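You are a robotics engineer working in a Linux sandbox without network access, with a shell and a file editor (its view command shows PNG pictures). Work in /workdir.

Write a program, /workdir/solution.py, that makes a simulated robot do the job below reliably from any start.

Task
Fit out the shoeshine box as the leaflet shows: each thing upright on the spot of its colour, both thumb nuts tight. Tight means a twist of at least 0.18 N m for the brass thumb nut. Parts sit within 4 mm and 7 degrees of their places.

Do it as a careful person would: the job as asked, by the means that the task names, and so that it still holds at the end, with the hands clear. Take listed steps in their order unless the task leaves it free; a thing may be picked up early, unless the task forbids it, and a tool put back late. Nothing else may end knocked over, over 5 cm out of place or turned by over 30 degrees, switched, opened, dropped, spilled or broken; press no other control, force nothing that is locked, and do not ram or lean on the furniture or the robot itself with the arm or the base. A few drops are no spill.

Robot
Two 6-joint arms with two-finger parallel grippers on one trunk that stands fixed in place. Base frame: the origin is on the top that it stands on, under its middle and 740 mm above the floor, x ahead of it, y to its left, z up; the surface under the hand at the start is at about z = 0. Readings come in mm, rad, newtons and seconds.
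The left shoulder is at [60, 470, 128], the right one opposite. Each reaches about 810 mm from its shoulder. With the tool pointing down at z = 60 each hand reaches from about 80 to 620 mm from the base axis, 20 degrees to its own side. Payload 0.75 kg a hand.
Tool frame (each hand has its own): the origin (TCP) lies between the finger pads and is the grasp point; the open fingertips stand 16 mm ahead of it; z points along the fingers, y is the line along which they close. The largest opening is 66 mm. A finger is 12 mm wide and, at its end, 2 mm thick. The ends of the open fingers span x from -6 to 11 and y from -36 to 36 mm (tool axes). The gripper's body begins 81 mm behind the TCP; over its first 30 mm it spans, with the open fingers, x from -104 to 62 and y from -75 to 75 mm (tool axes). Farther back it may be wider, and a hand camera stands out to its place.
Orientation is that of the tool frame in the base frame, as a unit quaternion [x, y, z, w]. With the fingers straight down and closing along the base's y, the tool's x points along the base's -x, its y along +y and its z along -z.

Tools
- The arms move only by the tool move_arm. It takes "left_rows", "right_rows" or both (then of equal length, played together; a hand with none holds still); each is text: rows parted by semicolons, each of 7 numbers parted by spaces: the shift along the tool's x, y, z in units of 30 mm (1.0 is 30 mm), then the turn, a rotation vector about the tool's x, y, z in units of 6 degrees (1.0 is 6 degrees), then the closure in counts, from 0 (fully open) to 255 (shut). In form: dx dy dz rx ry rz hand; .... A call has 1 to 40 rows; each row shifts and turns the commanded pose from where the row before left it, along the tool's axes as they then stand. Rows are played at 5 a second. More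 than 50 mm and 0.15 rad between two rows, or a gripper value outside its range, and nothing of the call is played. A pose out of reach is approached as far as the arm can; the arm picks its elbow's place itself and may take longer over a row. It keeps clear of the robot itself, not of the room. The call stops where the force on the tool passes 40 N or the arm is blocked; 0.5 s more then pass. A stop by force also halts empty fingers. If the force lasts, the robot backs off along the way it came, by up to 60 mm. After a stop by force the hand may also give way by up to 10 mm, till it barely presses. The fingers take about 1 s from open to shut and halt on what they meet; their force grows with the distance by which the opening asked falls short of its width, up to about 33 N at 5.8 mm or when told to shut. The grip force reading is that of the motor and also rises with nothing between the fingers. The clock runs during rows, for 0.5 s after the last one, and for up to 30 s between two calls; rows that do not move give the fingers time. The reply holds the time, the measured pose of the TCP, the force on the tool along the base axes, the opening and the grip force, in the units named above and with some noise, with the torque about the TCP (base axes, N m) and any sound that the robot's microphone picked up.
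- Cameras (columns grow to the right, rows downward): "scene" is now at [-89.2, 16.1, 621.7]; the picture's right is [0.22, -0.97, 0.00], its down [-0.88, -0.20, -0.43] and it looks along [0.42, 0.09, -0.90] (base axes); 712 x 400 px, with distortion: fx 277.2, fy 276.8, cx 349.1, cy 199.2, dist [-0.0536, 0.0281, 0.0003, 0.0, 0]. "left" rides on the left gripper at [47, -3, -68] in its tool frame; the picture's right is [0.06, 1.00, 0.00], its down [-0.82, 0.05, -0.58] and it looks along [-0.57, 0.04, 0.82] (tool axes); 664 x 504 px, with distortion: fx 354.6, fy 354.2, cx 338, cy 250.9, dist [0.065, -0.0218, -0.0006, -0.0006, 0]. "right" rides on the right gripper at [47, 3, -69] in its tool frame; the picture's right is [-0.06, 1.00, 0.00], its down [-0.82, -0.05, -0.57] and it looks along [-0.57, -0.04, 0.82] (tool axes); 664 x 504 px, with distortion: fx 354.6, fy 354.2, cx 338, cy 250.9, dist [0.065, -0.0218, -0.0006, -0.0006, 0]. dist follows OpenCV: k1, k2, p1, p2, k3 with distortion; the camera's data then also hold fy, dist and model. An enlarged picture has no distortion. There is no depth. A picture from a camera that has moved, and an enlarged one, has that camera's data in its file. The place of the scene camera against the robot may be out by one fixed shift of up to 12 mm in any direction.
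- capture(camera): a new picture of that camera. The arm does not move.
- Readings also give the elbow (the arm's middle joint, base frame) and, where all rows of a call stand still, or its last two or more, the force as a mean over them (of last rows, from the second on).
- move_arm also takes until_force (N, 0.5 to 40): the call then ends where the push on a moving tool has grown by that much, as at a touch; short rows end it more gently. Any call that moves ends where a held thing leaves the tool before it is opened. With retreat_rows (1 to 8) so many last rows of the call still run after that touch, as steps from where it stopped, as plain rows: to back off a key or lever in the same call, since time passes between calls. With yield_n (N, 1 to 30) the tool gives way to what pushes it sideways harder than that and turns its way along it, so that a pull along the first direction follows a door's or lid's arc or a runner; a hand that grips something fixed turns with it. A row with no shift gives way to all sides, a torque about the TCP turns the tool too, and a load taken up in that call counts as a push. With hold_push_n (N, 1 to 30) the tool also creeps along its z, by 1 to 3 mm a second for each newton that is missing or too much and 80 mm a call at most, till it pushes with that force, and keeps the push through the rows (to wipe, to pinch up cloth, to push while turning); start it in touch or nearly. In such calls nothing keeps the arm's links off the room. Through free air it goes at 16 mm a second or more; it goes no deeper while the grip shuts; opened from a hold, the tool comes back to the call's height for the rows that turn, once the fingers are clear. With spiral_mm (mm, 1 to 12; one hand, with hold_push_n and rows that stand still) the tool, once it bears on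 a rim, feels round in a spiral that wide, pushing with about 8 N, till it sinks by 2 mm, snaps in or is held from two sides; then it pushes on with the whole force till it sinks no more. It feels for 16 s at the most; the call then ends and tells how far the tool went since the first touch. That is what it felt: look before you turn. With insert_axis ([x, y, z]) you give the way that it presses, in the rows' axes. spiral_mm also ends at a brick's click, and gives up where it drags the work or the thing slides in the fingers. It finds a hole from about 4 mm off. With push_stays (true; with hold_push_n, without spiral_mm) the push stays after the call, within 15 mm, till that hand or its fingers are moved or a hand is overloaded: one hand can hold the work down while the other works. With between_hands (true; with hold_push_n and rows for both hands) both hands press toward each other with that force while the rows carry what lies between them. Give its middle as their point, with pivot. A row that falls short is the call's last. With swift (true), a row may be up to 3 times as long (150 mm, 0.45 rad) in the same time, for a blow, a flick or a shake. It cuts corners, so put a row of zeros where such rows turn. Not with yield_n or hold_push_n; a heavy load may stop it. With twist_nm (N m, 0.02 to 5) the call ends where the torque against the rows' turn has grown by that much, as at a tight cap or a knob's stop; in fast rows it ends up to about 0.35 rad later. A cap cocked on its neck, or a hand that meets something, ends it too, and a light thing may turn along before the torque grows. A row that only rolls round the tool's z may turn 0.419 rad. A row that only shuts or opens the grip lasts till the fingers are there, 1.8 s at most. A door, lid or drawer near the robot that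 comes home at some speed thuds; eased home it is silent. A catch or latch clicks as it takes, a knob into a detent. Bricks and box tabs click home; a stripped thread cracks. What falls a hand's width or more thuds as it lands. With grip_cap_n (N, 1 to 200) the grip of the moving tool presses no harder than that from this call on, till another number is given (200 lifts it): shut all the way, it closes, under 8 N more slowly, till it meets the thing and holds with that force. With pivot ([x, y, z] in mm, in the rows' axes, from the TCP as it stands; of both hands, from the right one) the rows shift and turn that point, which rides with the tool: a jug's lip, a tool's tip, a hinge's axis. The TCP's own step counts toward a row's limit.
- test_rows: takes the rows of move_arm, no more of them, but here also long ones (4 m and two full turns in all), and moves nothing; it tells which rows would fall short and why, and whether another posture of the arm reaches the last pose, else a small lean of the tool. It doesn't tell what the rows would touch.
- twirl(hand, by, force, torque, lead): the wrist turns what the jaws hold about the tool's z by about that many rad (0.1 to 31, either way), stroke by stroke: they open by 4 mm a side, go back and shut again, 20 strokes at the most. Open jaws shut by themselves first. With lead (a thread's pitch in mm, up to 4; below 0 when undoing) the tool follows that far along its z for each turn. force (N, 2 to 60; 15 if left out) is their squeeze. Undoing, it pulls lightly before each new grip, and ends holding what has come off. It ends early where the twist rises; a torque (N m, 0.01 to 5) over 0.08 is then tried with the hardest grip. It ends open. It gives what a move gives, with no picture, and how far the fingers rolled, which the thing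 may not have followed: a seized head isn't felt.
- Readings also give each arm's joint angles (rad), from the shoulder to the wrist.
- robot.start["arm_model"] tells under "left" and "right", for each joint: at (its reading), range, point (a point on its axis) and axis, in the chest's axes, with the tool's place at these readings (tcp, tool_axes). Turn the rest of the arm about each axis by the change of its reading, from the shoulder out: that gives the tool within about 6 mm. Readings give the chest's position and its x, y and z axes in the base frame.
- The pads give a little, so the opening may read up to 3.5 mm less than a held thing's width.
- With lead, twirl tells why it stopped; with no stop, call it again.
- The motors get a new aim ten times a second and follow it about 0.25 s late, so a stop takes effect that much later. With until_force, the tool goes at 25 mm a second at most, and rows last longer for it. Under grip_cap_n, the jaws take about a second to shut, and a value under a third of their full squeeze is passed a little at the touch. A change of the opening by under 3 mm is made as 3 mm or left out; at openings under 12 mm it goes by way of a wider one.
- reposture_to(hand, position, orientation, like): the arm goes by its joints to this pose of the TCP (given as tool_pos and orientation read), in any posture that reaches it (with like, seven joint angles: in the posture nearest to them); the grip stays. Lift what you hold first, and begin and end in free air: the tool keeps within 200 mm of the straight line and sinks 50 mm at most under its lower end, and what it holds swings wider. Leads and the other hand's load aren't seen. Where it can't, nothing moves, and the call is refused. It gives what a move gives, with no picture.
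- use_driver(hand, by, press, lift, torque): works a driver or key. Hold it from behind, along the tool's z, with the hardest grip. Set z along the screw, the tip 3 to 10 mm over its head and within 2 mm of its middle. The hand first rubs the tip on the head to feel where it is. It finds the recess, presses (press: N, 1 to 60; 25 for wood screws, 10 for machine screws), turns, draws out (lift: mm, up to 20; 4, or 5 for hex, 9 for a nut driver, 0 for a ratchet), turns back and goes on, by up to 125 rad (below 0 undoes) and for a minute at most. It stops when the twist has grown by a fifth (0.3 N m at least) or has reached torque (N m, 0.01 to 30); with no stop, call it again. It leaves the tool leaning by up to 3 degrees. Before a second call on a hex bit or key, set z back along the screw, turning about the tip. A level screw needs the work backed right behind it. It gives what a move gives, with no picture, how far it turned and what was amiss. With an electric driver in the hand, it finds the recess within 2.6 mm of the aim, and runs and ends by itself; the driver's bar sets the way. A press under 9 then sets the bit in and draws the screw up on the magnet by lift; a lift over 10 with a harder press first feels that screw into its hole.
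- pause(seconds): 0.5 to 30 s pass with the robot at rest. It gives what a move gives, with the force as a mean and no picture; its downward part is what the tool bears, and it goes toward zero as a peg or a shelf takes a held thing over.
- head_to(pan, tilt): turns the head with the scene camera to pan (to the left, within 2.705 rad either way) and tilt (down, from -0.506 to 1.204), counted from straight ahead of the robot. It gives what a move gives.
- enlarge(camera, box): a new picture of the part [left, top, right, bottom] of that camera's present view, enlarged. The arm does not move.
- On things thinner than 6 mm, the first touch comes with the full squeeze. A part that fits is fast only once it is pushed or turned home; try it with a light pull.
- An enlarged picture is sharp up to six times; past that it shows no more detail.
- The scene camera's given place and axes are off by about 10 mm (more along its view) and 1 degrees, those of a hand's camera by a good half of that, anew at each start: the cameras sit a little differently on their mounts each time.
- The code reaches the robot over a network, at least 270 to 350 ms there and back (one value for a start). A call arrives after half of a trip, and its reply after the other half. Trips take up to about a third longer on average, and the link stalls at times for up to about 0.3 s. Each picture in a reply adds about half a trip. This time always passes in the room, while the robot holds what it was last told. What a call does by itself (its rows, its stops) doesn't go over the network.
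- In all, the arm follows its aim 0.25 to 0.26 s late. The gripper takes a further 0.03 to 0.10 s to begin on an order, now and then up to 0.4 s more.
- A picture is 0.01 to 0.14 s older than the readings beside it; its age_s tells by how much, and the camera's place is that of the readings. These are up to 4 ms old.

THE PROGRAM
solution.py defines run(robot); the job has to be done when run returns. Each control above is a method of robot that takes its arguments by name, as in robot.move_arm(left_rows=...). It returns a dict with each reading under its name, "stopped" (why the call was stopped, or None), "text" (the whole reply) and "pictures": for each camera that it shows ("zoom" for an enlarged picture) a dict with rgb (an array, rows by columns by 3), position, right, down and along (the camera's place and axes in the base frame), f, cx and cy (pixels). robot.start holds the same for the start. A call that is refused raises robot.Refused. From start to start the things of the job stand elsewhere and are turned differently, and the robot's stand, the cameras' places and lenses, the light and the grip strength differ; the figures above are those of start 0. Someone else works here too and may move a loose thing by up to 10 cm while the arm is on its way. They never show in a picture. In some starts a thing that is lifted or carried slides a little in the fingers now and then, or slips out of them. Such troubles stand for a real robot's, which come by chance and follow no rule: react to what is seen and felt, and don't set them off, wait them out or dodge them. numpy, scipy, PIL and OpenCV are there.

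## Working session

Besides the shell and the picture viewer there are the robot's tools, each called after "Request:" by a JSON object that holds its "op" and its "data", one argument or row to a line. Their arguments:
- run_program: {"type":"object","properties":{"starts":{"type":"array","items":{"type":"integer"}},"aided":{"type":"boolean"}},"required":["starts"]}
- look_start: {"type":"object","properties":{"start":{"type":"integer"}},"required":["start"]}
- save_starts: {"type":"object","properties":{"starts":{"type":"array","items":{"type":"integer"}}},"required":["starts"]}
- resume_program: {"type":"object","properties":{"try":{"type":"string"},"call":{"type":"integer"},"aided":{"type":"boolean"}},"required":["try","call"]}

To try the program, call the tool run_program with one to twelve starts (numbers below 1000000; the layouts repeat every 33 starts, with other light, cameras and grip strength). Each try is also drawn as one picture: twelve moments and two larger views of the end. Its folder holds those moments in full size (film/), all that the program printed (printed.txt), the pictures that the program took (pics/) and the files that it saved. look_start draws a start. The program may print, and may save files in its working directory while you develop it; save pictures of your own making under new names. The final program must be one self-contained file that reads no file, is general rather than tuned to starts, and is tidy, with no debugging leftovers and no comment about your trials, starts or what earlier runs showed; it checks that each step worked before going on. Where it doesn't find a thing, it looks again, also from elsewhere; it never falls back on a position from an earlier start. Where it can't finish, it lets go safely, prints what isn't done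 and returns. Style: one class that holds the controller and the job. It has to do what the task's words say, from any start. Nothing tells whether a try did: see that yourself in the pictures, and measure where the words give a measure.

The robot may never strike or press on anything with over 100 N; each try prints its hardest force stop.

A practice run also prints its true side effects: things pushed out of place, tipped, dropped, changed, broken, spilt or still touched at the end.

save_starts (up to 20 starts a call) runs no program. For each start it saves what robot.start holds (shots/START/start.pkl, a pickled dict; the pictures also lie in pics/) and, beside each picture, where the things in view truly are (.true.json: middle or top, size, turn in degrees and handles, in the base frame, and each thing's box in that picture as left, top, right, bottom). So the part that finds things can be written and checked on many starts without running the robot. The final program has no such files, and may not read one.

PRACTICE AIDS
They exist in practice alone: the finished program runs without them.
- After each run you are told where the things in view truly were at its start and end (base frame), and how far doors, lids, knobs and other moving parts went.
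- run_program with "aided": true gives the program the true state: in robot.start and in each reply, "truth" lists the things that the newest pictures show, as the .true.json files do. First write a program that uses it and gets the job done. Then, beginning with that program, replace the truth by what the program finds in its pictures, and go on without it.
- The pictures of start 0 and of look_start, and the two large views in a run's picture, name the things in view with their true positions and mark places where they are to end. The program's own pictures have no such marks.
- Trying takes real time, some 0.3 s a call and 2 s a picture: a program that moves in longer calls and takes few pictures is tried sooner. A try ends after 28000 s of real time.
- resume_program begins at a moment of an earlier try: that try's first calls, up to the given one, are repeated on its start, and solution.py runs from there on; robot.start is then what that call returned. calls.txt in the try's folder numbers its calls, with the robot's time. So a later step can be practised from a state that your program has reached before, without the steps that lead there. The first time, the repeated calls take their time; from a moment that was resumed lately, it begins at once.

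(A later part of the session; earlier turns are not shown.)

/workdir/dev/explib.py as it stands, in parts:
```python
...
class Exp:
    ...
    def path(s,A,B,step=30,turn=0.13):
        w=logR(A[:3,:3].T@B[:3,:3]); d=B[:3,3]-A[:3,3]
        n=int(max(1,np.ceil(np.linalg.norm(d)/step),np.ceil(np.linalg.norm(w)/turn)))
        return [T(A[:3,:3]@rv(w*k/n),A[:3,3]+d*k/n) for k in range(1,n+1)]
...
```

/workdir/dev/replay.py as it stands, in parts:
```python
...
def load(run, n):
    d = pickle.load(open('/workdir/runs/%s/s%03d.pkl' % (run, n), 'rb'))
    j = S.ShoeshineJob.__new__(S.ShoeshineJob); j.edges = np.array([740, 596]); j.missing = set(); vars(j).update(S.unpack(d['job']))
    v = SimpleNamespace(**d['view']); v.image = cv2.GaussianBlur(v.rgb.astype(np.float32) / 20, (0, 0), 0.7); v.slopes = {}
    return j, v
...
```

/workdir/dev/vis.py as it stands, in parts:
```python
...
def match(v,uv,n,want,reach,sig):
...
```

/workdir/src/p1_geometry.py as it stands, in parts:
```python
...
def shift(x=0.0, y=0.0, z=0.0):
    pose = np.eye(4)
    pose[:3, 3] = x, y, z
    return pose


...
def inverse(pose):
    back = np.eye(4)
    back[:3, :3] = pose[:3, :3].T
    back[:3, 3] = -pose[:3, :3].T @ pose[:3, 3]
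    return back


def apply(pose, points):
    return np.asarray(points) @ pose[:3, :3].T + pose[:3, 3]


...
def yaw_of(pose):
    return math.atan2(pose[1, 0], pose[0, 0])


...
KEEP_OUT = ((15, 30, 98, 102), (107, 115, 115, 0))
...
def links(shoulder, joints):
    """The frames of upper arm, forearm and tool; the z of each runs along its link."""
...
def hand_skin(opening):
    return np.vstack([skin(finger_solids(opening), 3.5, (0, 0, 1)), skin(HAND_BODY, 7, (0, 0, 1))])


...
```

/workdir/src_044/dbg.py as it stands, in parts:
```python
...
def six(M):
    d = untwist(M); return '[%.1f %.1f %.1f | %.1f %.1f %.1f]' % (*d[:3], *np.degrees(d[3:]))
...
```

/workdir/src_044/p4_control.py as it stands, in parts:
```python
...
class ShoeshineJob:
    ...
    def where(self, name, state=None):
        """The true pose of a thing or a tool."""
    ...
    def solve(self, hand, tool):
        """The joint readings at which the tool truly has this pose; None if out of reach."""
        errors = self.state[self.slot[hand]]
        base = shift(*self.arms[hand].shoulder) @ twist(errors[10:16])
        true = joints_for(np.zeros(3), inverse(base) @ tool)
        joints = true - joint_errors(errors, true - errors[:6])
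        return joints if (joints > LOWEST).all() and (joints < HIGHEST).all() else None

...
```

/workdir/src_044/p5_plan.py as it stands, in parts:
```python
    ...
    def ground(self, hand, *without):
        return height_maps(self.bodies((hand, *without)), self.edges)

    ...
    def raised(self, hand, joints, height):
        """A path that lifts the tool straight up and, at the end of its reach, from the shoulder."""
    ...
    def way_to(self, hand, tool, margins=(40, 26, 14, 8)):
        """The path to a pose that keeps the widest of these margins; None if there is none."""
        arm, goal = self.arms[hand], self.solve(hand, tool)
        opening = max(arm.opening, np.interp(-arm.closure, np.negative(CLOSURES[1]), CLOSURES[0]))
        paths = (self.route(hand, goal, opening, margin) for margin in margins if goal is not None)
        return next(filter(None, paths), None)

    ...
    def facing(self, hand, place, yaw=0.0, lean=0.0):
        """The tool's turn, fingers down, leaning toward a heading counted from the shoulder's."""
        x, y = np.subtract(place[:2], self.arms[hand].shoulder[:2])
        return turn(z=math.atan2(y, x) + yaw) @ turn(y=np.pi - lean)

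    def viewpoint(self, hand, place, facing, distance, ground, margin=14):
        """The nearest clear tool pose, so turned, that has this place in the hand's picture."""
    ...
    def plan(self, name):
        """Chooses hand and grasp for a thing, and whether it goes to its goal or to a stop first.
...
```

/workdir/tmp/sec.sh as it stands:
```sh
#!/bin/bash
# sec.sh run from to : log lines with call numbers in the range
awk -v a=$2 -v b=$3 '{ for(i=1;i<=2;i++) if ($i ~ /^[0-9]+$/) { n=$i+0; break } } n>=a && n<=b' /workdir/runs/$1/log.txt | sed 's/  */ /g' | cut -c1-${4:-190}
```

```bash
cd /workdir; grep -nE "box" runs/044_start114/log.txt | grep -vE "sees box: True  (0\.[789]|1\.0)" | cut -c1-170 | head; tmp/sec.sh 044_start114 671 712 | cut -c1-200 | head -50
cat > tmp/studs.py <<'E'
import sys; sys.path.insert(0,'/workdir/dev')
from replay import *
D=pickle.load(open('/workdir/dev/set.pkl','rb'))
for s in range(33):
    T=D[s]['T']; B=T['box']; out=[]
    for x in (-126,126):
        p=apply(B,(x,0,160)); 
        out.append('(%4d %4d) '%tuple(p[:2])+' '.join('%d'%np.linalg.norm(p+(0,0,199.7)-(60,y,128)) for y in (470,-470)))
    print(s,'%4d %4d %4d'%(*B[:2,3],np.degrees(yaw_of(B))),' | '.join(out))
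E
python tmp/studs.py
```

```text
1:   4 scene seeks box/0: 0.83@364,56 0.31@552,-452 0.31@504,-376
332:   386 left sees box: True  0.67 n282 s0.6  // 0.66 n280 s0.3 [-0.2 0.1 0.0 | 0.0 0.0 0.0]  OFF 1.8 -5.4 -0.6 yaw -0.8
545:   670 left sees box: True  0.56 n217 s4.9 [1.1 -1.9 -0.2 | -0.0 -0.0 0.5] // 0.63 n225 s0.8 [1.0 -2.5 -0.0 | 0.0 0.0 0.9]  OFF 1.7 -4.7 -0.6 yaw -1.2
== 671 t1654 PLAN nut 1 left cost 12.0 direct True grasp [-0.8 3.1 21.8 | 99.6 129.9 -17.1]
 673 left sees nut 1: None OFF -0.0 -3.2 0.0
 675 left sees nut 1: True 0.96 n65 s0.9 OFF 0.2 -2.4 0.1
 676 opening 41.5 -> 41.9 force 0.1
 678 left sees nut 1: True 0.85 n93 s0.7 // 0.85 n93 s0.6 [0.3 -0.1 -0.2 | 0.0 0.0 -0.0] OFF 0.5 -2.5 -0.1
 682 align 2.6/-5.3(1) 0.5/-4.8(0) 0.5/-4.4(-0) 0.8/-2.9(1)
 686 lower True 0.8/17.1(1) 2.9/15.4(3) 0.7/9.7(3) 0.7/2.8(3) 0.7/-1.0(0) f [-0.4, 1.0, 0.3]
 687 opening 0.0 -> 26.9 force 33.5
 689 left sees nut 1: True 0.98 n92 s1.7 [0.3 -1.7 0.2 | 0.2 0.4 -0.0] OFF 0.2 -3.2 -0.3
 in hand [-0.7 2.1 4.2 | -12.9 -17.4 -74.3] opening 26.9
 691 left sees nut 1: True 0.96 n91 s0.4 OFF 1.9 -5.9 0.1
 in hand [-0.7 2.2 4.3 | -13.0 -17.4 -74.3] opening 26.9
 691 left sees box: True 0.83 n26 s0.9 // 0.91 n26 s1.3 [0.7 -3.8 -0.0 | 0.0 -0.0 -1.8] OFF 2.0 -4.6 -0.6 yaw -1.2
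 692 scene sees box: True 0.90 n368 s0.6 OFF 2.1 -4.7 -0.6 yaw -1.1
 695 align 1.5/1.2(1) 1.1/-1.9(1) 1.1/0.1(-2)
 696 left sees nut 1: True 0.97 n91 s0.2 OFF 1.6 -6.5 0.4
 in hand [-0.8 2.2 4.3 | -12.9 -17.2 -74.3] opening 26.9
 696 left sees box: True 0.82 n28 s0.6 // 0.92 n28 s1.6 [0.3 -5.1 -0.0 | -0.0 -0.0 -2.1] OFF 2.2 -4.5 -0.6 yaw -1.1
 697 scene sees box: True 0.88 n368 s0.4 // 0.88 n367 s0.1 [0.1 0.1 0.0 | 0.0 0.0 0.0] OFF 2.1 -4.6 -0.6 yaw -1.1
 699 shuffle 0.9/1.3 f [6.0, -4.3, 2.3]
 700 left sees nut 1: True 0.98 n91 s0.7 OFF 2.0 -5.7 0.7
 in hand [-0.7 2.0 4.3 | -13.4 -17.9 -74.2] opening 26.9
 700 left sees box: True 0.80 n33 s1.5 // 0.92 n33 s1.6 [0.3 -5.3 -0.1 | -0.0 -0.0 -2.0] OFF 1.3 -4.1 -0.6 yaw -1.1
 701 scene sees box: True 0.89 n381 s1.1 // 0.89 n387 s0.2 [0.1 0.3 0.0 | 0.0 0.0 0.1] OFF 1.2 -4.3 -0.6 yaw -1.0
 702 opening 44.0 -> 44.9 force 0.1
 704 left sees box: True 0.88 n190 s0.8 // 0.88 n190 s0.5 [-0.7 -0.1 -0.1 | -0.0 0.0 0.1] OFF 1.8 -4.3 -0.6 yaw -0.9
 704 left sees nut 1: True 0.84 n78 s0.9 // 0.84 n78 s0.9 [-0.2 0.0 0.0 | 0.2 -0.1 0.0] OFF 2.4 -5.9 0.8
TROUBLE 704 the left arm cannot reach
RECOVER 704
 705 opening 50.9 -> 51.9 force 0.0
 707 opening 66.0 -> 65.9 force 0.0
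== 709 t1753 PLAN nut 1 left cost 14.0 direct True grasp [0.6 -2.1 21.8 | 99.6 129.9 -17.1]
 711 opening 44.0 -> 44.9 force 0.0
0  297   81  -83 ( 281  206) 415 748 | ( 312  -44) 617 546
1  419   -5   91 ( 421 -130) 738 546 | ( 416  120) 550 728
2  385   55  -80 ( 363  179) 479 752 | ( 406  -69) 681 578
3  331   68  -88 ( 326  193) 448 752 | ( 335  -57) 638 547
4  337   71  -90 ( 337  197) 452 758 | ( 337  -55) 637 550
5  354  -89   92 ( 358 -214) 782 455 | ( 349   36) 570 628
6  334    5  -89 ( 331  130) 492 699 | ( 336 -120) 692 501
7  330   32  -96 ( 343  157) 481 726 | ( 316  -93) 661 511
8  367  -26  -94 ( 375   99) 539 691 | ( 358 -151) 727 493
9  404    3   88 ( 399 -122) 721 538 | ( 408  128) 539 730
10  337  -67  -89 ( 334   58) 546 639 | ( 339 -192) 755 456
11  340   80  -89 ( 337  205) 447 766 | ( 342  -45) 632 559
12  337  -31  -92 ( 341   94) 523 672 | ( 332 -156) 721 475
13  350   85  -95 ( 360  210) 460 779 | ( 339  -40) 626 562
14  325  -41  -91 ( 327   84) 522 658 | ( 322 -166) 726 463
15  332   47  178 ( 457   42) 628 689 | ( 206   51) 500 588
16  378   54 -105 ( 410  175) 513 770 | ( 345  -67) 651 544
17  403   83  -97 ( 418  208) 500 801 | ( 387  -42) 650 586
18  320  -60  -95 ( 330   65) 539 643 | ( 309 -185) 738 443
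19  334   92  -89 ( 331  217) 437 775 | ( 336  -33) 619 565
20  395  -44  -99 ( 414   80) 575 694 | ( 375 -168) 748 493
21  323   42  -90 ( 323  168) 462 727 | ( 323  -84) 655 521
22  345  -10  -83 ( 329  115) 502 684 | ( 360 -135) 714 506
23  337  -44  -89 ( 334   81) 528 658 | ( 339 -169) 735 470
24  318   30  -91 ( 320  155) 469 716 | ( 315  -95) 662 508
25  350  -19  -91 ( 352  106) 520 687 | ( 347 -144) 717 492
26  282  -21  -88 ( 277  104) 484 656 | ( 286 -146) 696 457
27  284   18  -95 ( 294  143) 464 696 | ( 273 -107) 657 480
28  349   62  -88 ( 344  187) 462 753 | ( 353  -63) 651 551
29  324   56  -90 ( 324  182) 454 740 | ( 324  -70) 644 532
30  300 -123   94 ( 308 -248) 795 405 | ( 291    2) 570 574
31  306   72  -88 ( 301  197) 431 747 | ( 310  -53) 625 538
32  334   68  109 ( 375  -51) 651 573 | ( 292  187) 433 734
```

```bash
cd /workdir; grep -h "out of reach" runs/04[0-4]_*/log.txt runs/03[5-9]_*/log.txt | grep move_arm | sed 's/^[0-9]* //' | cut -c1-220 | sort | uniq -c | sort -rn | head -20; grep -l "the box is not" runs/*/log.txt; tmp/sec.sh 044_start100 178 190 | cut -c1-200; sed -n '183,186p' runs/044_start100/calls.txt | cut -c1-1500
```

```text
      4 move_arm  None left hand out of reach, approached as far as the arm can: row 9 (row 9: the arm would meet the robot's body; short by 7.0 mm and 0.0 rad)
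      3 move_arm  None left hand out of reach, approached as far as the arm can: row 9 (row 9: the arm would meet the robot's body; short by 8.0 mm and 0.0 rad)
      2 move_arm  None left hand out of reach, approached as far as the arm can: row 9 (row 9: the arm would meet the robot's body; short by 6.0 mm and 0.0 rad)
      1 move_arm  None right hand out of reach, approached as far as the arm can: row 1 (row 1: the arm would meet the robot's body; short by 6.0 mm and 0.0 rad)
      1 move_arm  None right hand out of reach, approached as far as the arm can: row 1 (row 1: the arm would meet the robot's body; short by 4.0 mm and 0.0 rad)
      1 move_arm  None right hand out of reach, approached as far as the arm can: row 1 (row 1: the arm would meet the robot's body; short by 17.0 mm and 0.0 rad)
      1 move_arm  None left hand out of reach, approached as far as the arm can: row 9 (row 9: the arm would meet the robot's body; short by 4.0 mm and 0.0 rad)
      1 move_arm  None left hand out of reach, approached as far as the arm can: row 3 (row 3: joint 5 at its end (1 is at the shoulder); short by 8.0 mm and 0.0 rad)
      1 move_arm  None left hand out of reach, approached as far as the arm can: row 16 (row 16: joint 5 at its end (1 is at the shoulder); short by 7.0 mm and 0.0 rad)
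      1 move_arm  None left hand out of reach, approached as far as the arm can: row 14 (row 14: joint 5 at its end (1 is at the shoulder); short by 12.0 mm and 0.0 rad)
runs/044_start109/log.txt
 178 right sees box: True 0.84 n611 s1.7 [-0.5 -0.4 0.2 | -0.0 -0.0 -0.0] // 0.85 n611 s0.9 [-0.5 -0.5 0.2 | -0.0 -0.0 -0.0] OFF 3.6 -6.4 -0.6 yaw -0.1
 178 right sees short divider 1: True 0.94 n98 s1.6 [-2.1 0.0 0.1 | 0.1 -0.1 0.1] OFF 1.3 -6.4 1.0 yaw -0.2
 179 scene sees box: True 0.91 n1072 s0.7 OFF 3.6 -6.3 -0.6 yaw -0.1
 179 scene sees short divider 1: True 0.87 n130 s1.8 [0.1 0.1 -0.2 | -0.1 0.0 0.0] // 0.94 n127 s0.7 [0.9 0.2 -0.0 | -0.1 0.0 0.0] // 0.95 n134 s0.3 [0.8 -0.3 0.1 | -0.8 -0.0 0.1] OFF 2.1 -6
DONE short divider 1 [0.0 0.2 0.2 | 0.2 -1.1 180.0]
 181 scene sees box: True 0.91 n1066 s0.5 OFF 3.6 -6.2 -0.6 yaw -0.1
== 181 t447 PLAN short divider 2 left cost 2.1 direct True grasp [-38.4 0.0 38.8 | 0.0 180.0 0.0]
184 move_arm None left hand out of reach, approached as far as the arm can: row 16 (row 16: joint 5 at its end (1 is at the shoulder); short by 7.0 mm and 0.0 rad)
TROUBLE 186 the left arm stopped on its way: out of reach
RECOVER 186
 188 scene sees box: True 0.90 n1182 s0.4 // 0.90 n1181 s0.1 [0.1 0.0 0.0 | -0.0 -0.0 0.0] OFF 3.6 -6.2 -0.6 yaw -0.1
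== 188 t484 PLAN short divider 2 left cost 2.4 direct True grasp [-29.4 0.0 38.8 | 0.0 180.0 0.0]
183 467.3 s move_arm
184 471.4 s move_arm
185 480.2 s move_arm
186 484.5 s move_arm
```

```bash
cd /workdir; python - <<'E'
import pickle
d=pickle.load(open('shots/0/start.pkl','rb'))
print(d['arm_model']['left']['range'], d['arm_model']['left']['at'])
E
grep -hE "TROUBLE" runs/044_*/log.txt runs/038_*/log.txt | sed 's/TROUBLE [0-9]* //' | sort | uniq -c | sort -rn
```

```text
[[-3.05433, 3.05433], [-1.81514, 1.22173], [0.0, 0.0], [0.03491, 3.10669], [-3.05433, 3.05433], [-1.8326, 2.19911], [-3.05433, 3.05433]] [0.91839, 0.34819, 0.0, 1.08018, 0.00122, 1.7298, 0.91298]
     10 the black jar is not where it was
      8 the left arm cannot reach
      4 the nut 1 is not where it was
      4 the nut 1 is not between the fingers
      3 the right arm was held up on its way
      3 the green jar is not where it was
      2 the short divider 2 has turned in the fingers
      2 the left arm stopped on its way: out of reach
      1 the short divider 1 has turned in the fingers
      1 the right arm stopped on its way: out of reach
      1 the red jar is not where it was
      1 the nut 2 is not where it was
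      1 the left hand has no clear way
      1 the left arm was held up on its way
      1 the left arm stopped on its way: stopped in row 6 (left hand): the held thing left the tool; the commanded pose is now the measured one
      1 the box is not where it was
      1 the bar has turned in the fingers
```

```bash
cd /workdir; sed -n '180,187p' runs/044_start100/calls.txt | cut -c1-200; cat > tmp/j5.py <<'E'
import sys; sys.path.insert(0,'/workdir/dev')
from replay import *
j,v=load('044_start100',181)
p=j.plan('short divider 2'); print(p.hand,p.cost)
h='right'; pl=j.arms[h].shoulder+(250,20,160); j.arms[h].joints=j.solve(h,shift(*pl)@j.facing(h,pl))
name='short divider 2'; hand='left'
f=j.where(name)@p.grasp; f[:3,3]=0
place=apply(j.where(name),(0,0,22)); print(place)
tool=j.viewpoint(hand,place,f,190,j.ground(hand)); path=j.way_to(hand,tool)
print(j.arms[hand].joints, j.arms[hand].in_step); print(np.array(path)); 
print(six(inverse(j.arms[hand].aim)@links(j.arms[hand].shoulder,j.arms[hand].joints)[2]))
E
python tmp/j5.py
```

```text
180 449.2 s capture
181 450.1 s enlarge
182 457.3 s move_arm
183 467.3 s move_arm
184 471.4 s move_arm
185 480.2 s move_arm
186 484.5 s move_arm
187 484.8 s capture
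left 2.0777006928528396
[190.27 280.    34.02]Traceback (most recent call last):
  File "/workdir/tmp/j5.py", line 9, in <module>
    tool=j.viewpoint(hand,place,f,190,j.ground(hand)); path=j.way_to(hand,tool)
                                                            ~~~~~~~~^^^^^^^^^^^
  File "/workdir/solution.py", line 1360, in way_to
    arm, goal = self.arms[hand], self.solve(hand, tool)
                                 ~~~~~~~~~~^^^^^^^^^^^^
  File "/workdir/solution.py", line 891, in solve
    true = joints_for(np.zeros(3), inverse(base) @ tool)
                                   ~~~~~~~~~~~~~~^~~~~~
ValueError: matmul: Input operand 1 does not have enough dimensions (has 0, gufunc core with signature (n?,k),(k,m?)->(n?,m?) requires 1)
```

```bash
cd /workdir; cat > tmp/j5.py <<'E'
import sys; sys.path.insert(0,'/workdir/dev')
from replay import *
j,v=load('044_start100',181)
p=j.plan('short divider 2'); print(p.hand,p.cost)
h='right'; pl=j.arms[h].shoulder+(250,20,160); j.arms[h].joints=j.solve(h,shift(*pl)@j.facing(h,pl))
name='short divider 2'; hand='left'
f=j.where(name)@p.grasp; f[:3,3]=0
place=apply(j.where(name),(0,0,22)); print(place)
for t in [f]+[j.facing(hand,place,y,l) for y,l in ((0, 0.1), (0, 0.35), (0.9, 0.3), (-0.9, 0.3), (0, -0.25), (0, 0.6))]:
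    tool=j.viewpoint(hand,place,t,190,j.ground(hand))
    if tool is None: print('none'); continue
    path=j.way_to(hand,tool)
    if path is None: print('no path'); continue
    print(j.arms[hand].joints, j.arms[hand].in_step); print(np.array(path)); break
print(six(inverse(j.arms[hand].aim)@links(j.arms[hand].shoulder,j.arms[hand].joints)[2]))
E
python tmp/j5.py; ls runs/044_start100/pics | sed -n 60,75p
```

```text
left 2.0777006928528396
[190.27 280.    34.02]
none
none
[-0.06 -0.17  1.55  0.01  1.78  0.04] True
[[-0.06 -0.15  1.47  0.01  1.85  0.04]
 [-0.06 -0.13  1.38  0.01  1.91  0.04]
 [-0.07 -0.11  1.29  0.01  1.98  0.04]
 [-0.07 -0.08  1.19  0.01  2.05  0.04]
 [-0.07 -0.05  1.08  0.01  2.13  0.04]
 [-0.07 -0.05  1.08  0.01  2.13  0.04]
 [-0.07 -0.01  1.05  0.01  2.13  0.04]
 [-0.07  0.03  1.01  0.01  2.13  0.04]
 [-0.07  0.07  0.97  0.01  2.13  0.04]
 [-0.07  0.1   0.93  0.01  2.13  0.04]
 [-0.07  0.14  0.9   0.01  2.13  0.04]
 [-0.07  0.18  0.86  0.01  2.13  0.04]
 [-0.07  0.22  0.82  0.01  2.13  0.04]
 [-0.07  0.25  0.78  0.01  2.13  0.04]
 [-0.11  0.23  0.8   0.02  2.13  0.02]
 [-0.16  0.21  0.81  0.03  2.13  0.  ]
 [-0.21  0.2   0.82  0.04  2.13 -0.01]
 [-0.26  0.18  0.83  0.05  2.13 -0.03]
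 [-0.31  0.16  0.84  0.05  2.13 -0.05]
 [-0.35  0.14  0.85  0.06  2.13 -0.06]
 [-0.4   0.12  0.86  0.07  2.13 -0.08]
 [-0.45  0.1   0.87  0.08  2.13 -0.1 ]
 [-0.5   0.08  0.89  0.09  2.13 -0.12]
 [-0.54  0.06  0.9   0.1   2.13 -0.13]
 [-0.59  0.04  0.91  0.1   2.13 -0.15]
 [-0.64  0.02  0.92  0.11  2.13 -0.17]
 [-0.69  0.    0.93  0.12  2.13 -0.18]
 [-0.74 -0.02  0.94  0.13  2.13 -0.2 ]
 [-0.78 -0.03  0.95  0.14  2.13 -0.22]
 [-0.83 -0.05  0.97  0.14  2.13 -0.24]
 [-0.88 -0.07  0.98  0.15  2.13 -0.25]
 [-0.93 -0.09  0.99  0.16  2.13 -0.27]
 [-0.98 -0.11  1.    0.17  2.13 -0.29]
 [-1.02 -0.13  1.01  0.18  2.13 -0.3 ]
 [-1.07 -0.15  1.02  0.19  2.13 -0.32]
 [-1.12 -0.17  1.03  0.19  2.13 -0.34]
 [-1.17 -0.19  1.04  0.2   2.13 -0.36]
 [-1.21 -0.21  1.06  0.21  2.13 -0.37]
 [-1.26 -0.23  1.07  0.22  2.13 -0.39]
 [-1.31 -0.25  1.08  0.23  2.13 -0.41]
 [-1.36 -0.26  1.09  0.23  2.13 -0.43]
 [-1.41 -0.28  1.1   0.24  2.13 -0.44]
 [-1.45 -0.3   1.11  0.25  2.13 -0.46]
 [-1.5  -0.32  1.12  0.26  2.13 -0.48]
 [-1.55 -0.34  1.14  0.27  2.13 -0.49]
 [-1.6  -0.36  1.15  0.28  2.13 -0.51]
 [-1.65 -0.38  1.16  0.28  2.13 -0.53]
 [-1.69 -0.4   1.17  0.29  2.14 -0.55]
 [-1.74 -0.42  1.18  0.3   2.14 -0.56]
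 [-1.74 -0.46  1.22  0.3   2.14 -0.56]
 [-1.74 -0.49  1.26  0.3   2.14 -0.56]
 [-1.74 -0.53  1.29  0.3   2.14 -0.56]
 [-1.74 -0.57  1.33  0.3   2.14 -0.56]
 [-1.74 -0.61  1.37  0.3   2.14 -0.56]
 [-1.74 -0.64  1.41  0.3   2.14 -0.56]
 [-1.74 -0.68  1.44  0.3   2.14 -0.56]
 [-1.74 -0.72  1.48  0.3   2.14 -0.56]
 [-1.74 -0.72  1.48  0.3   2.14 -0.56]
 [-1.74 -0.76  1.57  0.29  2.09 -0.58]
 [-1.75 -0.8   1.66  0.29  2.05 -0.6 ]
 [-1.75 -0.84  1.74  0.29  2.01 -0.61]
 [-1.76 -0.88  1.82  0.28  1.97 -0.63]
 [-1.76 -0.92  1.9   0.28  1.93 -0.64]
 [-1.77 -0.95  1.98  0.28  1.89 -0.66]
 [-1.77 -0.99  2.05  0.28  1.85 -0.67]
 [-1.78 -1.02  2.13  0.27  1.82 -0.69]
 [-1.78 -1.05  2.2   0.27  1.78 -0.7 ]
 [-1.79 -1.09  2.27  0.27  1.74 -0.72]]
[2.9 2.3 1.8 | 0.7 -0.3 -0.2]
057_left.png
061_left.json
061_left.png
073_left.json
073_left.png
077_left.json
077_left.png
078_zoom.json
078_zoom.png
083_left.json
083_left.png
084_zoom.json
084_zoom.png
089_left.json
089_left.png
090_zoom.json
```

```bash
cd /workdir; cat > tmp/ko.py <<'E'
import sys; sys.path.insert(0,'/workdir/dev')
from replay import *
j,v=load('044_start113',847)
hand='right'; arm=j.arms[hand]
print('aim',six(arm.aim),'joints',arm.joints,'bias',arm.bias, 'opening',arm.opening)
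sh=arm.shoulder
def rad(tool):
    P=apply(shift(-sh[0],-sh[1])@tool,hand_skin(round(arm.opening))); r=np.hypot(P[:,0],P[:,1]); m=r-np.interp(P[:,2],*KEEP_OUT); k=m.argmin()
    return 'tcp r %.0f z %.0f  least r %.0f z %.0f margin %.1f'%(np.hypot(*(tool[:2,3]-sh[:2])),tool[2,3],r[k],P[k,2],m[k])
print('aim',rad(arm.aim))
for q in j.raised(hand,arm.joints,100): print(q,rad(links(sh,q)[2]))
print(j.where('nut 1')[:3,3])
E
python tmp/ko.py; ls runs | grep -E "^0(2|3)" | tr '\n' ' '; grep -n "meet the robot" -r runs/*/printed.txt runs/*/log.txt | cut -c1-60 | awk -F: '{print $1}' | uniq -c; cat src/t8.py src/t9.py | head -40
```

```text
aim [190.0 -462.4 37.9 | 4.1 -154.7 4.9] joints [ 0.12 -0.01  2.36 -0.03  1.24  0.08] bias [  0.74  -2.15 -11.28   0.01   0.02  -0.  ] opening 26.8
aim tcp r 130 z 38  least r 117 z 30 margin 2.1
[ 0.12 -0.01  2.36 -0.03  1.24  0.08] tcp r 126 z 43  least r 113 z 32 margin -2.5
[ 0.12 -0.07  2.32 -0.03  1.33  0.08] tcp r 126 z 63  least r 112 z 53 margin -2.6
[ 0.12 -0.12  2.29 -0.03  1.42  0.09] tcp r 126 z 83  least r 112 z 73 margin -2.7
[ 0.12 -0.17  2.25 -0.03  1.5   0.09] tcp r 126 z 103  least r 112 z 93 margin -2.9
[ 0.12 -0.2   2.2  -0.03  1.59  0.1 ] tcp r 126 z 123  least r 100 z 214 margin 100.1
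[ 0.12 -0.23  2.15 -0.03  1.66  0.1 ] tcp r 126 z 143  least r 100 z 234 margin 100.1
[ 169.46 -453.88   26.61]
020_start0 020_start2 020_start21 020_start3 021_start3 022_start3 023_start2 024_start2 025_start2 026_start2 027_start0 027_start11 027_start13 027_start15 027_start3 027_start4 027_start7 027_start8 028_start0 030_start14 030_start6 031_start30 032_start1 032_start12 032_start14 032_start17 032_start25 032_start30 032_start31 032_start9 033_start0 034_start31 035_start1 035_start12 036_start1 036_start12 037_start1 037_start12 037_start14 037_start16 037_start18 037_start19 037_start20 037_start22 037_start23 037_start25 037_start30 037_start31 038_start0 038_start2 038_start24 038_start26 038_start27 038_start28 038_start29 038_start3 038_start31 038_start32 038_start4 038_start5 039_start2 039_start26 039_start27 039_start28 039_start4 039_start5       8 runs/032_start31/log.txt
     39 runs/033_start0/log.txt
     10 runs/037_start31/log.txt
      3 runs/044_start113/log.txt
def run(robot):
    j = Debug(robot)
    for hand in HANDS: j.park(hand)
    for pan, tilt in ((1.6, 0.6), (-1.6, 0.6), (1.9, 0.9)):
        j.read(j.robot.head_to(pan=pan, tilt=tilt)); j.snap('scene')
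    j.flush()
def run(robot):
    j = Debug(robot); hand = 'left'; arm = j.arms[hand]; out = []
    j.park(hand); j.set_opening(hand, 20)
    for head in (0.6, -0.6, -0.9, -1.14, -1.4):
      for z in (20, 50, 120, 190):
        for lean, spin in ((-0.5, 0), (-0.5, -2.0), (0, 0), (0, 1.5), (0.3, 0)):
            def at(r): return shift(*arm.shoulder[:2]) @ turn(z=head) @ shift(r, 0, z) @ turn(y=np.pi - lean) @ turn(z=spin)
            now = arm.aim; first = at(336)
            aims = [slerp(now, first, k / 3) for k in (1, 2, 3)] + [at(r) for r in range(328, 39, -8)]
            rows = []
            for a in aims:
                rows.append(' '.join('%.4f' % v for v in untwist(inverse(now) @ a) / ROW_UNITS) + ' %d' % arm.closure); now = a
            r = robot.test_rows(left_rows=';'.join(rows))
            out.append((head, z, lean, spin, aims, {k: v for k, v in r.items() if k != 'pictures'}))
    pickle.dump((arm.shoulder, out), open('guard.pkl', 'wb'))
```

```bash
cd /workdir; tmp/sec.sh 044_start114 122 142 | cut -c1-200; grep -E "PLAN|TROUBLE" runs/044_start114/log.txt | cut -c1-110 | head -16
```

```text
 124 left sees box: True 0.86 n547 s0.8 // 0.86 n548 s0.5 [0.1 0.2 0.1 | 0.0 0.0 0.0] OFF 1.6 -4.9 -0.5 yaw -0.9
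 124 left sees short divider 1: True 0.85 n114 s1.2 // 0.93 n118 s0.8 [-1.6 -0.6 -0.0 | 0.1 -0.0 -0.0] OFF 1.4 -3.7 0.9 yaw -1.0
 125 scene sees box: True 0.90 n546 s0.4 // 0.89 n544 s0.1 [-0.2 -0.0 -0.0 | 0.0 -0.0 0.0] OFF 1.7 -4.9 -0.5 yaw -0.8
 125 scene sees short divider 1: True 0.99 n57 s1.9 [0.4 0.1 -0.1 | 0.0 0.0 0.0] OFF 1.5 -4.0 0.8 yaw -1.0
DONE short divider 1 [-0.9 -0.0 -0.1 | 0.1 -0.0 -0.1]
 127 scene sees box: True 0.90 n546 s0.4 OFF 1.7 -4.9 -0.5 yaw -0.8
== 127 t307 PLAN short divider 2 left cost 0.6 direct True grasp [-31.1 0.0 40.0 | 0.0 170.3 0.0]
 130 left sees holder: True 0.93 n365 s2.6 [-4.3 -2.3 -0.6 | -0.1 0.1 0.3] OFF 2.2 0.4 0.0 yaw -0.4
 130 left sees short divider 2: True 0.96 n69 s0.4 OFF 1.9 1.0 0.0 yaw -0.4
 131 opening 17.0 -> 17.4 force 0.0
TROUBLE 131 the left hand has no clear way
RECOVER 131
 132 opening 23.4 -> 23.4 force 0.0
133 move_arm None left hand out of reach, approached as far as the arm can: row 3 (row 3: joint 5 at its end (1 is at the shoulder); short by 8.0 mm and 0.0 rad)
 134 opening 66.0 -> 65.9 force 0.2
 140 scene sees holder: True 0.67 n612 s2.1 [-0.0 1.3 0.2 | 0.0 -0.0 0.0] // 0.93 n607 s0.9 [4.2 1.5 -0.1 | 0.0 -0.0 0.1] OFF 5.2 -2.9 0.0 yaw -0.4
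 141 scene sees box: True 0.93 n668 s0.2 OFF 1.7 -4.9 -0.5 yaw -0.8
== 141 t355 PLAN short divider 2 left cost 0.8 direct True grasp [-20.4 0.0 38.8 | 0.0 180.0 0.0]
== 42 t100 PLAN long divider left cost 0.3 direct True grasp [-11.4 0.0 38.8 | 0.0 180.0 0.0]
== 83 t199 PLAN short divider 1 left cost 0.7 direct True grasp [-40.1 0.0 40.0 | 0.0 170.3 0.0]
== 127 t307 PLAN short divider 2 left cost 0.6 direct True grasp [-31.1 0.0 40.0 | 0.0 170.3 0.0]
TROUBLE 131 the left hand has no clear way
== 141 t355 PLAN short divider 2 left cost 0.8 direct True grasp [-20.4 0.0 38.8 | 0.0 180.0 0.0]
== 190 t485 PLAN brush right cost 0.3 direct True grasp [1.6 0.9 69.0 | -44.1 164.7 3.8]
== 226 t574 PLAN white bottle right cost 0.4 direct True grasp [1.9 0.0 71.0 | 0.0 170.3 0.0]
== 265 t661 PLAN blue bottle right cost 0.8 direct True grasp [0.1 0.0 71.8 | 0.0 160.5 0.0]
== 301 t743 PLAN green jar right cost 2.1 direct False grasp [1.9 0.0 58.0 | 0.0 170.3 0.0]
== 332 t821 PLAN green jar left cost 0.7 direct True grasp [-3.6 0.0 56.8 | -180.0 0.0 0.0]
TROUBLE 342 the green jar is not where it was
== 355 t864 PLAN green jar left cost 0.8 direct True grasp [0.5 -1.8 58.0 | 104.7 136.5 -8.9]
== 388 t948 PLAN red jar right cost 2.1 direct True grasp [7.5 0.0 55.8 | -0.0 -154.2 -0.0]
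== 423 t1031 PLAN black jar right cost 2.1 direct False grasp [1.6 0.9 58.0 | -44.1 164.7 3.8]
== 456 t1119 PLAN black jar left cost 0.6 direct True grasp [-0.1 -0.1 58.8 | 157.5 65.2 -27.0]
== 491 t1206 PLAN bar left cost 0.5 direct True grasp [13.1 -0.0 20.0 | -179.4 0.0 15.3]
```

View /workdir/runs/044_start114/v004_scene.jpg

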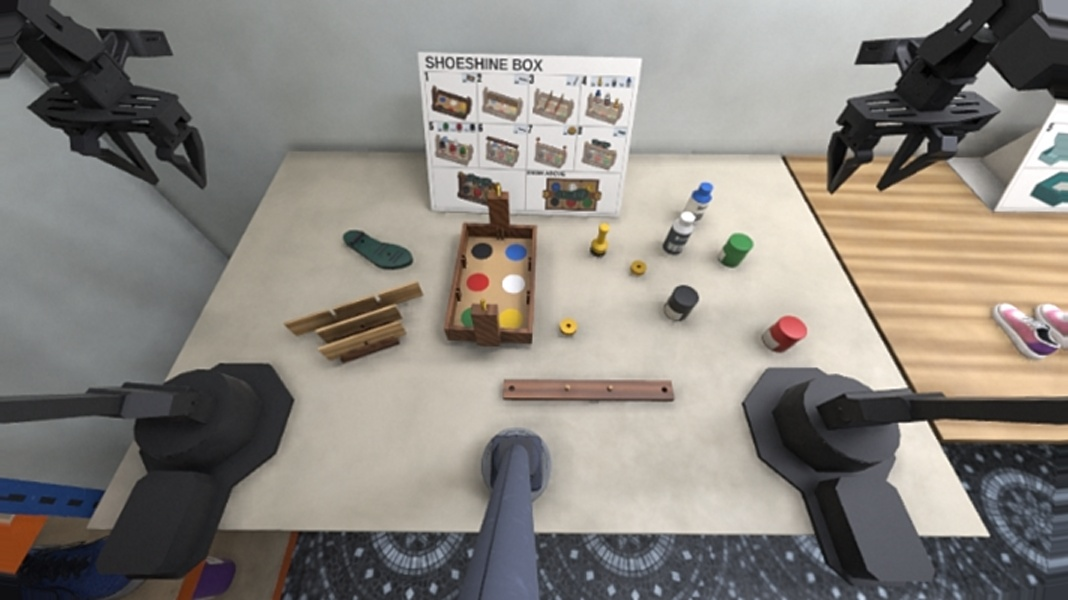

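```bash
cd /workdir; python - <<'E'
import re,glob,collections
c=collections.Counter()
for f in sorted(glob.glob('runs/03[7-9]_*/log.txt')+glob.glob('runs/04*_*/log.txt')):
    for l in open(f):
        m=re.match(r'\s*(\d+) (\w+) sees ([\w ]+): (True|False|None)\s+(.*)',l)
        if not m or m[4]=='None': continue
        fits=[(float(a),int(b),float(s)) for a,b,s in re.findall(r'(\d\.\d\d) n(\d+) s(\d+\.\d)',m[5])]
        if not fits: continue
        merit=lambda x:x[0]-0.1*max(0,x[2]-3.5)
        best=fits[0];k=0
        for i,x in enumerate(fits[1:],1):
            if merit(x)>merit(best)+0.05+4/x[1]: 
                if merit(best)>0.7 and x[0]*x[1]<best[0]*best[1]: print('FEWER',f[5:18],l.strip()[:210])
                best=x;k=i
        if fits[0][1]<30:
            c[m[2]=='scene',m[3],m[4],k>0]+=1
            if m[4]=='False' or k>0: print('SCANT',f[5:18],l.strip()[:190])
for k,v in sorted(c.items()): print(k,v)
E
```

```text
FEWER 037_start1/lo 259 left sees short divider 2: True  0.97 n79 s5.8 [2.4 3.5 1.0 | 0.1 -0.2 -0.0] // 1.00 n42 s1.2 [4.5 3.6 0.1 | 0.0 0.0 -0.0]  OFF 5.9 -4.1 0.1 yaw -0.7
FEWER 037_start1/lo 910 right sees footrest: True  0.88 n422 s4.4 [1.0 3.2 0.2 | -0.0 0.1 0.7] // 0.88 n420 s3.5 [1.0 3.2 0.2 | -0.0 0.1 0.7] // 0.30 n514 s3.4 [-0.3 1.0 24.3 | -0.9 -24.6 -0.7]  OFF 3.5 -3.1 -0.2 yaw -0.3
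FEWER 037_start14/l 47 left sees long divider: True  0.82 n177 s0.4  // 1.00 n135 s0.5 [0.1 -0.0 -0.0 | -0.0 -0.1 -0.0]  OFF -4.5 1.8 0.0 yaw 0.6
FEWER 037_start14/l 690 scene sees bar: True  0.96 n301 s4.9 [-1.2 0.1 0.4 | -1.5 -0.7 0.1] // 0.90 n299 s1.8 [-1.3 0.2 0.4 | -2.0 -0.8 0.0]  OFF -3.0 -0.1 -0.2 yaw 0.3
SCANT 037_start14/l 847 scene sees nut 1: False  0.34 n26 s3.9 [6.1 -0.1 1.2 | 0.4 10.7 0.1] // 0.35 n40 s1.8 [5.5 0.4 -7.7 | 0.8 10.8 0.1]  OFF -5.6 -4.4 0.7
SCANT 037_start14/l 855 scene sees nut 1: False  0.28 n25 s3.2 [7.9 0.3 -5.4 | 0.9 -29.4 -0.0] // 0.61 n11 s3.8 [8.5 0.2 2.2 | 1.1 -53.8 -0.0]  OFF -2.8 3.8 0.3
FEWER 037_start20/l 204 scene sees short divider 2: True  0.82 n90 s0.9  // 0.85 n89 s0.7 [-0.2 0.0 -0.0 | -0.1 -0.0 -0.0] // 1.00 n46 s0.2 [0.4 0.5 -0.6 | 0.5 -0.1 -0.0]  OFF -4.5 -0.0 0.2 yaw 0.1
FEWER 037_start22/l 368 right sees white bottle: True  0.93 n99 s5.5 [-3.6 -1.4 1.0 | 0.0 -0.1 -0.1] // 0.94 n97 s2.7 [-3.8 -1.4 1.0 | 0.0 -0.1 -0.0]  OFF 2.5 2.8 -0.1
FEWER 037_start23/l 978 left sees footrest: True  0.90 n507 s5.0 [0.5 3.7 -0.1 | -0.3 -0.3 -0.6] // 0.90 n508 s4.1 [0.5 3.7 -0.1 | -0.3 -0.3 -0.6] // 0.90 n507 s3.0 [0.5 3.7 -0.1 | -0.3 -0.3 -0.6]  OFF -4.3 7.2 -0.1 yaw 0.4
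FEWER 037_start25/l 684 left sees footrest: True  0.93 n526 s5.1 [1.9 3.5 -0.0 | 0.2 -0.0 0.1] // 0.93 n525 s3.9 [2.0 3.5 -0.0 | 0.2 -0.0 0.1] // 0.93 n525 s2.7 [2.0 3.5 -0.0 | 0.2 -0.0 0.1]  OFF 4.8 -2.8 -0.1 yaw -0.4
SCANT 038_start0/lo 401 scene sees red jar: True  0.60 n22 s1.9 [0.3 -0.3 -0.2 | -0.1 -0.0 -0.0] // 0.82 n22 s0.4 [0.6 -0.8 -0.0 | -0.0 0.0 -0.0] // 0.84 n24 s2.3 [-2.6 -6.2 9.0 | -5.4 0.9 -0.0]  OFF 1.3 -0.8 9
FEWER 038_start0/lo 788 left sees footrest: True  0.97 n557 s5.0 [1.5 3.7 -0.2 | -0.0 -0.0 0.5] // 0.97 n556 s4.0 [1.5 3.7 -0.2 | -0.0 -0.1 0.5]  OFF -4.0 -0.2 -0.3 yaw 0.8
FEWER 038_start0/lo 790 left sees footrest: True  0.41 n548 s6.7 [0.8 1.2 0.5 | -0.2 1.0 0.7] // 0.98 n537 s6.2 [2.6 0.7 -0.6 | 0.2 1.0 3.6] // 0.98 n536 s2.2 [2.6 0.7 -0.6 | 0.2 1.0 3.7]  OFF -2.7 0.1 0.3 yaw 0.2
FEWER 038_start24/l 500 left sees black jar: True  0.72 n52 s1.6 [0.5 -0.8 -0.2 | 0.2 -0.2 -0.0] // 0.71 n53 s1.5 [0.4 -0.8 -0.2 | 0.1 -0.2 -0.3] // 0.90 n41 s0.5 [-1.2 -0.5 -2.5 | -0.1 -0.7 -0.0]  OFF -1.3 -0.4 -1.8
FEWER 038_start27/l 664 left sees footrest: True  0.98 n530 s4.5 [0.7 3.3 -0.1 | 0.0 0.8 -0.2] // 0.98 n529 s3.7 [0.7 3.3 -0.1 | 0.0 0.8 -0.2]  OFF -0.8 0.1 -0.1 yaw 0.1
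FEWER 038_start28/l 730 left sees footrest: True  0.93 n481 s5.0 [0.4 3.6 0.1 | -0.0 -0.4 -0.6] // 0.92 n482 s4.2 [0.4 3.6 0.1 | -0.0 -0.4 -0.6] // 0.93 n481 s3.0 [0.4 3.6 0.0 | -0.1 -0.4 -0.6]  OFF -9.3 4.4 0.5 yaw 0.5
SCANT 038_start29/l 385 scene sees white bottle: False  0.60 n19 s2.2 [0.1 -0.6 -0.2 | -0.1 -0.0 0.0] // 0.68 n20 s0.9 [-2.0 2.5 0.0 | -0.0 -0.0 0.0] // 0.80 n17 s1.0 [-3.0 1.4 4.5 | -0.9 -0.8 -0.0]  OFF -4.2 -
SCANT 038_start29/l 418 scene sees brush: False  0.59 n20 s1.4   OFF -3.3 -0.3 -0.7
FEWER 038_start32/l 128 left sees short divider 1: True  0.83 n109 s1.4  // 0.86 n110 s1.2 [-1.0 0.7 -0.1 | -0.2 0.0 0.0] // 0.98 n78 s0.5 [0.3 -0.8 -3.2 | 1.0 0.3 -0.2]  OFF -3.5 -0.8 -2.6 yaw -0.1
FEWER 038_start5/lo 354 right sees blue bottle: True  0.86 n107 s4.5 [2.6 0.6 -1.0 | -0.3 -1.6 0.0] // 0.85 n107 s2.4 [2.7 0.6 -1.0 | -0.3 -1.7 0.0] // 0.83 n106 s1.2 [2.8 0.6 -0.9 | -0.2 -1.8 0.0]  OFF -0.8 -0.6 -0.9
FEWER 038_start5/lo 465 right sees black jar: True  0.97 n78 s5.7 [0.8 -0.7 -5.4 | -0.5 -0.9 -0.0] // 0.95 n76 s2.5 [1.0 -0.7 -5.5 | -0.5 -1.0 -0.0]  OFF -0.1 0.3 0.1
FEWER 039_start27/l 183 left sees footrest: True  0.99 n531 s5.6 [0.7 4.0 -0.5 | 0.1 0.6 -0.6] // 0.99 n530 s4.6 [0.7 4.0 -0.5 | 0.1 0.6 -0.6] // 0.99 n530 s3.3 [0.7 4.0 -0.5 | 0.1 0.6 -0.6]  OFF 0.6 0.8 -0.5 yaw -0.2
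FEWER 040_start2/lo 550 right sees green jar: True  0.74 n67 s1.5 [-0.3 1.7 -0.1 | 0.1 0.1 -0.0] // 0.74 n67 s1.0 [-0.3 1.7 -0.1 | 0.1 0.1 -0.0] // 0.89 n53 s0.7 [-1.5 2.2 -0.4 | 0.8 1.3 0.2]  OFF -0.3 -1.0 0.3
FEWER 040_start28/l 229 right sees white bottle: True  0.89 n89 s4.8 [-1.0 7.9 -1.0 | -0.0 -0.2 -0.8] // 0.86 n89 s2.7 [-1.1 8.0 -1.2 | -0.1 -0.3 -0.8] // 0.88 n93 s2.2 [-0.7 5.6 -1.0 | -6.8 -1.7 -1.5]  OFF -6.3 1.8 -0.1
SCANT 044_start100/ 389 scene sees green jar: True  0.55 n29 s4.6 [-0.3 1.1 -0.3 | 0.1 -0.0 0.0] // 0.97 n30 s0.4 [-1.0 1.2 -0.0 | -0.0 -0.0 -0.0]  OFF 3.1 -5.4 0.6
FEWER 044_start106/ 735 left sees footrest: True  0.95 n515 s5.4 [0.9 4.1 0.4 | 0.3 0.0 -0.0] // 0.94 n515 s4.5 [0.9 4.1 0.4 | 0.3 0.0 -0.0] // 0.94 n515 s3.2 [0.9 4.1 0.4 | 0.3 -0.0 -0.0]  OFF -1.7 4.4 -0.5 yaw 0.4
FEWER 044_start107/ 190 scene sees short divider 1: True  0.84 n135 s1.0  // 0.87 n135 s0.7 [0.2 0.1 -0.0 | -0.1 0.0 0.0] // 0.93 n101 s1.2 [1.3 -2.9 -0.8 | -3.8 -0.2 0.1]  OFF -0.5 -2.4 0.1 yaw -0.2
FEWER 044_start107/ 808 left sees footrest: True  0.97 n479 s5.7 [1.3 4.2 0.4 | 0.1 -0.0 -0.1] // 0.95 n479 s4.7 [1.3 4.2 0.4 | 0.1 -0.1 -0.1] // 0.95 n480 s3.4 [1.3 4.2 0.4 | 0.1 -0.1 -0.1]  OFF 1.4 -2.3 0.2 yaw -0.1
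SCANT 044_start108/ 428 right sees black jar: False  0.29 n19 s2.7 [-1.2 3.9 0.1 | -0.0 -0.0 0.0] // 0.25 n29 s4.7 [-15.4 -13.0 0.0 | 0.0 -0.0 -0.0] // 0.38 n27 s3.9 [-7.4 -1.7 7.4 | 11.8 -9.6 0.1]  OFF -3.7 2.
SCANT 044_start108/ 452 right sees black jar: False  0.24 n22 s1.2  // 0.28 n31 s3.2 [2.2 16.2 0.4 | 0.1 0.0 0.0]  OFF -10.3 3.4 8.3
SCANT 044_start108/ 461 right sees black jar: False  0.29 n24 s1.0  // 0.24 n29 s3.1 [1.3 16.0 0.4 | 0.1 0.0 0.0]  OFF -10.4 3.6 8.4
SCANT 044_start108/ 479 right sees black jar: False  0.33 n23 s1.4  // 0.43 n33 s3.4 [5.9 16.4 0.2 | 0.1 0.0 -0.0]  OFF -9.6 3.5 7.8
SCANT 044_start108/ 501 left sees black jar: False  0.28 n29 s5.4 [-0.5 -3.1 -5.0 | -0.2 -0.1 -0.1] // 0.83 n27 s5.9 [2.3 -6.5 -6.8 | -0.9 -0.2 -0.7]  OFF -10.6 3.4 8.2
SCANT 044_start108/ 510 right sees black jar: False  0.41 n22 s1.3  // 0.20 n30 s3.3 [5.1 16.3 0.5 | 0.1 -0.0 -0.0]  OFF -9.8 3.6 7.8
SCANT 044_start108/ 519 right sees black jar: False  0.24 n24 s1.3  // 0.17 n28 s3.1 [1.1 15.8 0.2 | 0.0 -0.0 -0.0]  OFF -10.4 3.4 8.2
FEWER 044_start109/ 132 left sees short divider 1: True  0.80 n96 s1.1  // 0.86 n96 s0.5 [-1.5 0.4 -0.0 | -0.1 0.0 -0.2] // 0.92 n63 s2.1 [-3.3 -5.1 -8.7 | -0.3 2.1 -1.5]  OFF -2.2 -5.9 -7.8 yaw -1.4
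FEWER 044_start109/ 336 scene sees short divider 2: True  0.85 n84 s1.2  // 0.83 n81 s0.4 [-0.3 0.1 -0.0 | -0.1 0.0 -0.2] // 1.00 n61 s1.7 [0.4 -4.4 -1.3 | -5.8 0.2 -0.1]  OFF -2.7 -3.1 -0.6 yaw 0.1
FEWER 044_start111/ 134 scene sees short divider 1: True  0.86 n102 s1.8 [0.1 -0.1 -0.2 | 0.2 -0.1 0.1] // 0.83 n101 s0.9 [0.9 -0.2 -0.0 | 0.1 -0.0 0.1] // 0.99 n87 s0.3 [0.5 -0.5 0.5 | -0.2 -0.8 0.0]  OFF 5.7 3.6 1.3 yaw 1.0
FEWER 044_start111/ 741 left sees footrest: True  0.86 n301 s4.6 [1.7 3.4 -0.4 | 0.1 0.1 1.2] // 0.86 n298 s3.6 [1.7 3.4 -0.4 | 0.1 0.1 1.2] // 0.86 n299 s2.6 [1.7 3.4 -0.4 | 0.0 0.1 1.2]  OFF 0.9 3.4 -0.5 yaw 0.3
FEWER 044_start113/ 288 right sees white bottle: True  0.83 n156 s1.0  // 0.88 n129 s0.8 [0.5 -0.0 0.5 | -0.4 -0.6 -0.0] // 0.94 n130 s0.5 [0.6 -0.0 0.5 | -0.4 -0.6 0.0]  OFF -4.1 0.3 -0.2
SCANT 044_start113/ 856 scene sees nut 1: False  0.54 n19 s3.5 [8.3 -0.1 0.5 | 0.5 1.4 -0.1] // 0.48 n26 s2.4 [9.7 0.7 1.9 | 4.1 -14.5 -0.2] // 0.29 n41 s1.5 [11.2 0.2 -3.3 | 1.7 -34.7 -0.2]  OFF -7.8 -5.7 0.1
SCANT 044_start113/ 861 scene sees nut 1: False  0.36 n19 s1.7 [2.9 -0.2 -1.7 | -0.4 2.4 0.2] // 0.39 n22 s2.2 [-2.5 0.7 -2.2 | 1.8 23.5 0.2] // 0.22 n21 s1.8 [7.1 0.0 -6.1 | -0.4 -51.0 -0.3]  OFF -6.1 -2.2 7.0
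SCANT 044_start113/ 863 scene sees nut 1: True  0.46 n24 s4.4 [4.2 0.2 -1.8 | 1.0 -28.3 -0.1] // 0.75 n19 s2.0 [3.9 -0.1 -0.1 | -0.3 -25.2 -0.1] // 0.68 n23 s1.3 [4.0 -0.4 -0.2 | -1.8 -28.3 -0.1]  OFF -3.5 1.3 
FEWER 044_start115/ 164 left sees short divider 2: True  0.82 n101 s0.7  // 0.82 n102 s0.8 [-2.3 -0.2 0.0 | -0.1 -0.1 -0.2] // 0.93 n72 s0.5 [1.0 0.3 -1.9 | 1.6 -0.4 -0.0]  OFF -0.3 3.3 -1.0 yaw 1.2
(False, 'black jar', 'False', False) 6
(False, 'black jar', 'False', True) 1
(False, 'black jar', 'True', False) 6
(False, 'box', 'True', False) 7
(False, 'brush', 'True', False) 9
(False, 'green jar', 'True', False) 3
(False, 'nut 2', 'True', False) 3
(False, 'red jar', 'True', False) 2
(False, 'short divider 2', 'True', False) 1
(True, 'brush', 'False', False) 1
(True, 'green jar', 'True', False) 1
(True, 'green jar', 'True', True) 1
(True, 'nut 1', 'False', False) 4
(True, 'nut 1', 'True', False) 1
(True, 'nut 1', 'True', True) 1
(True, 'red jar', 'True', True) 1
(True, 'right fingers', 'True', False) 2
(True, 'short divider 1', 'True', False) 22
(True, 'short divider 2', 'True', False) 23
(True, 'white bottle', 'False', False) 1
```

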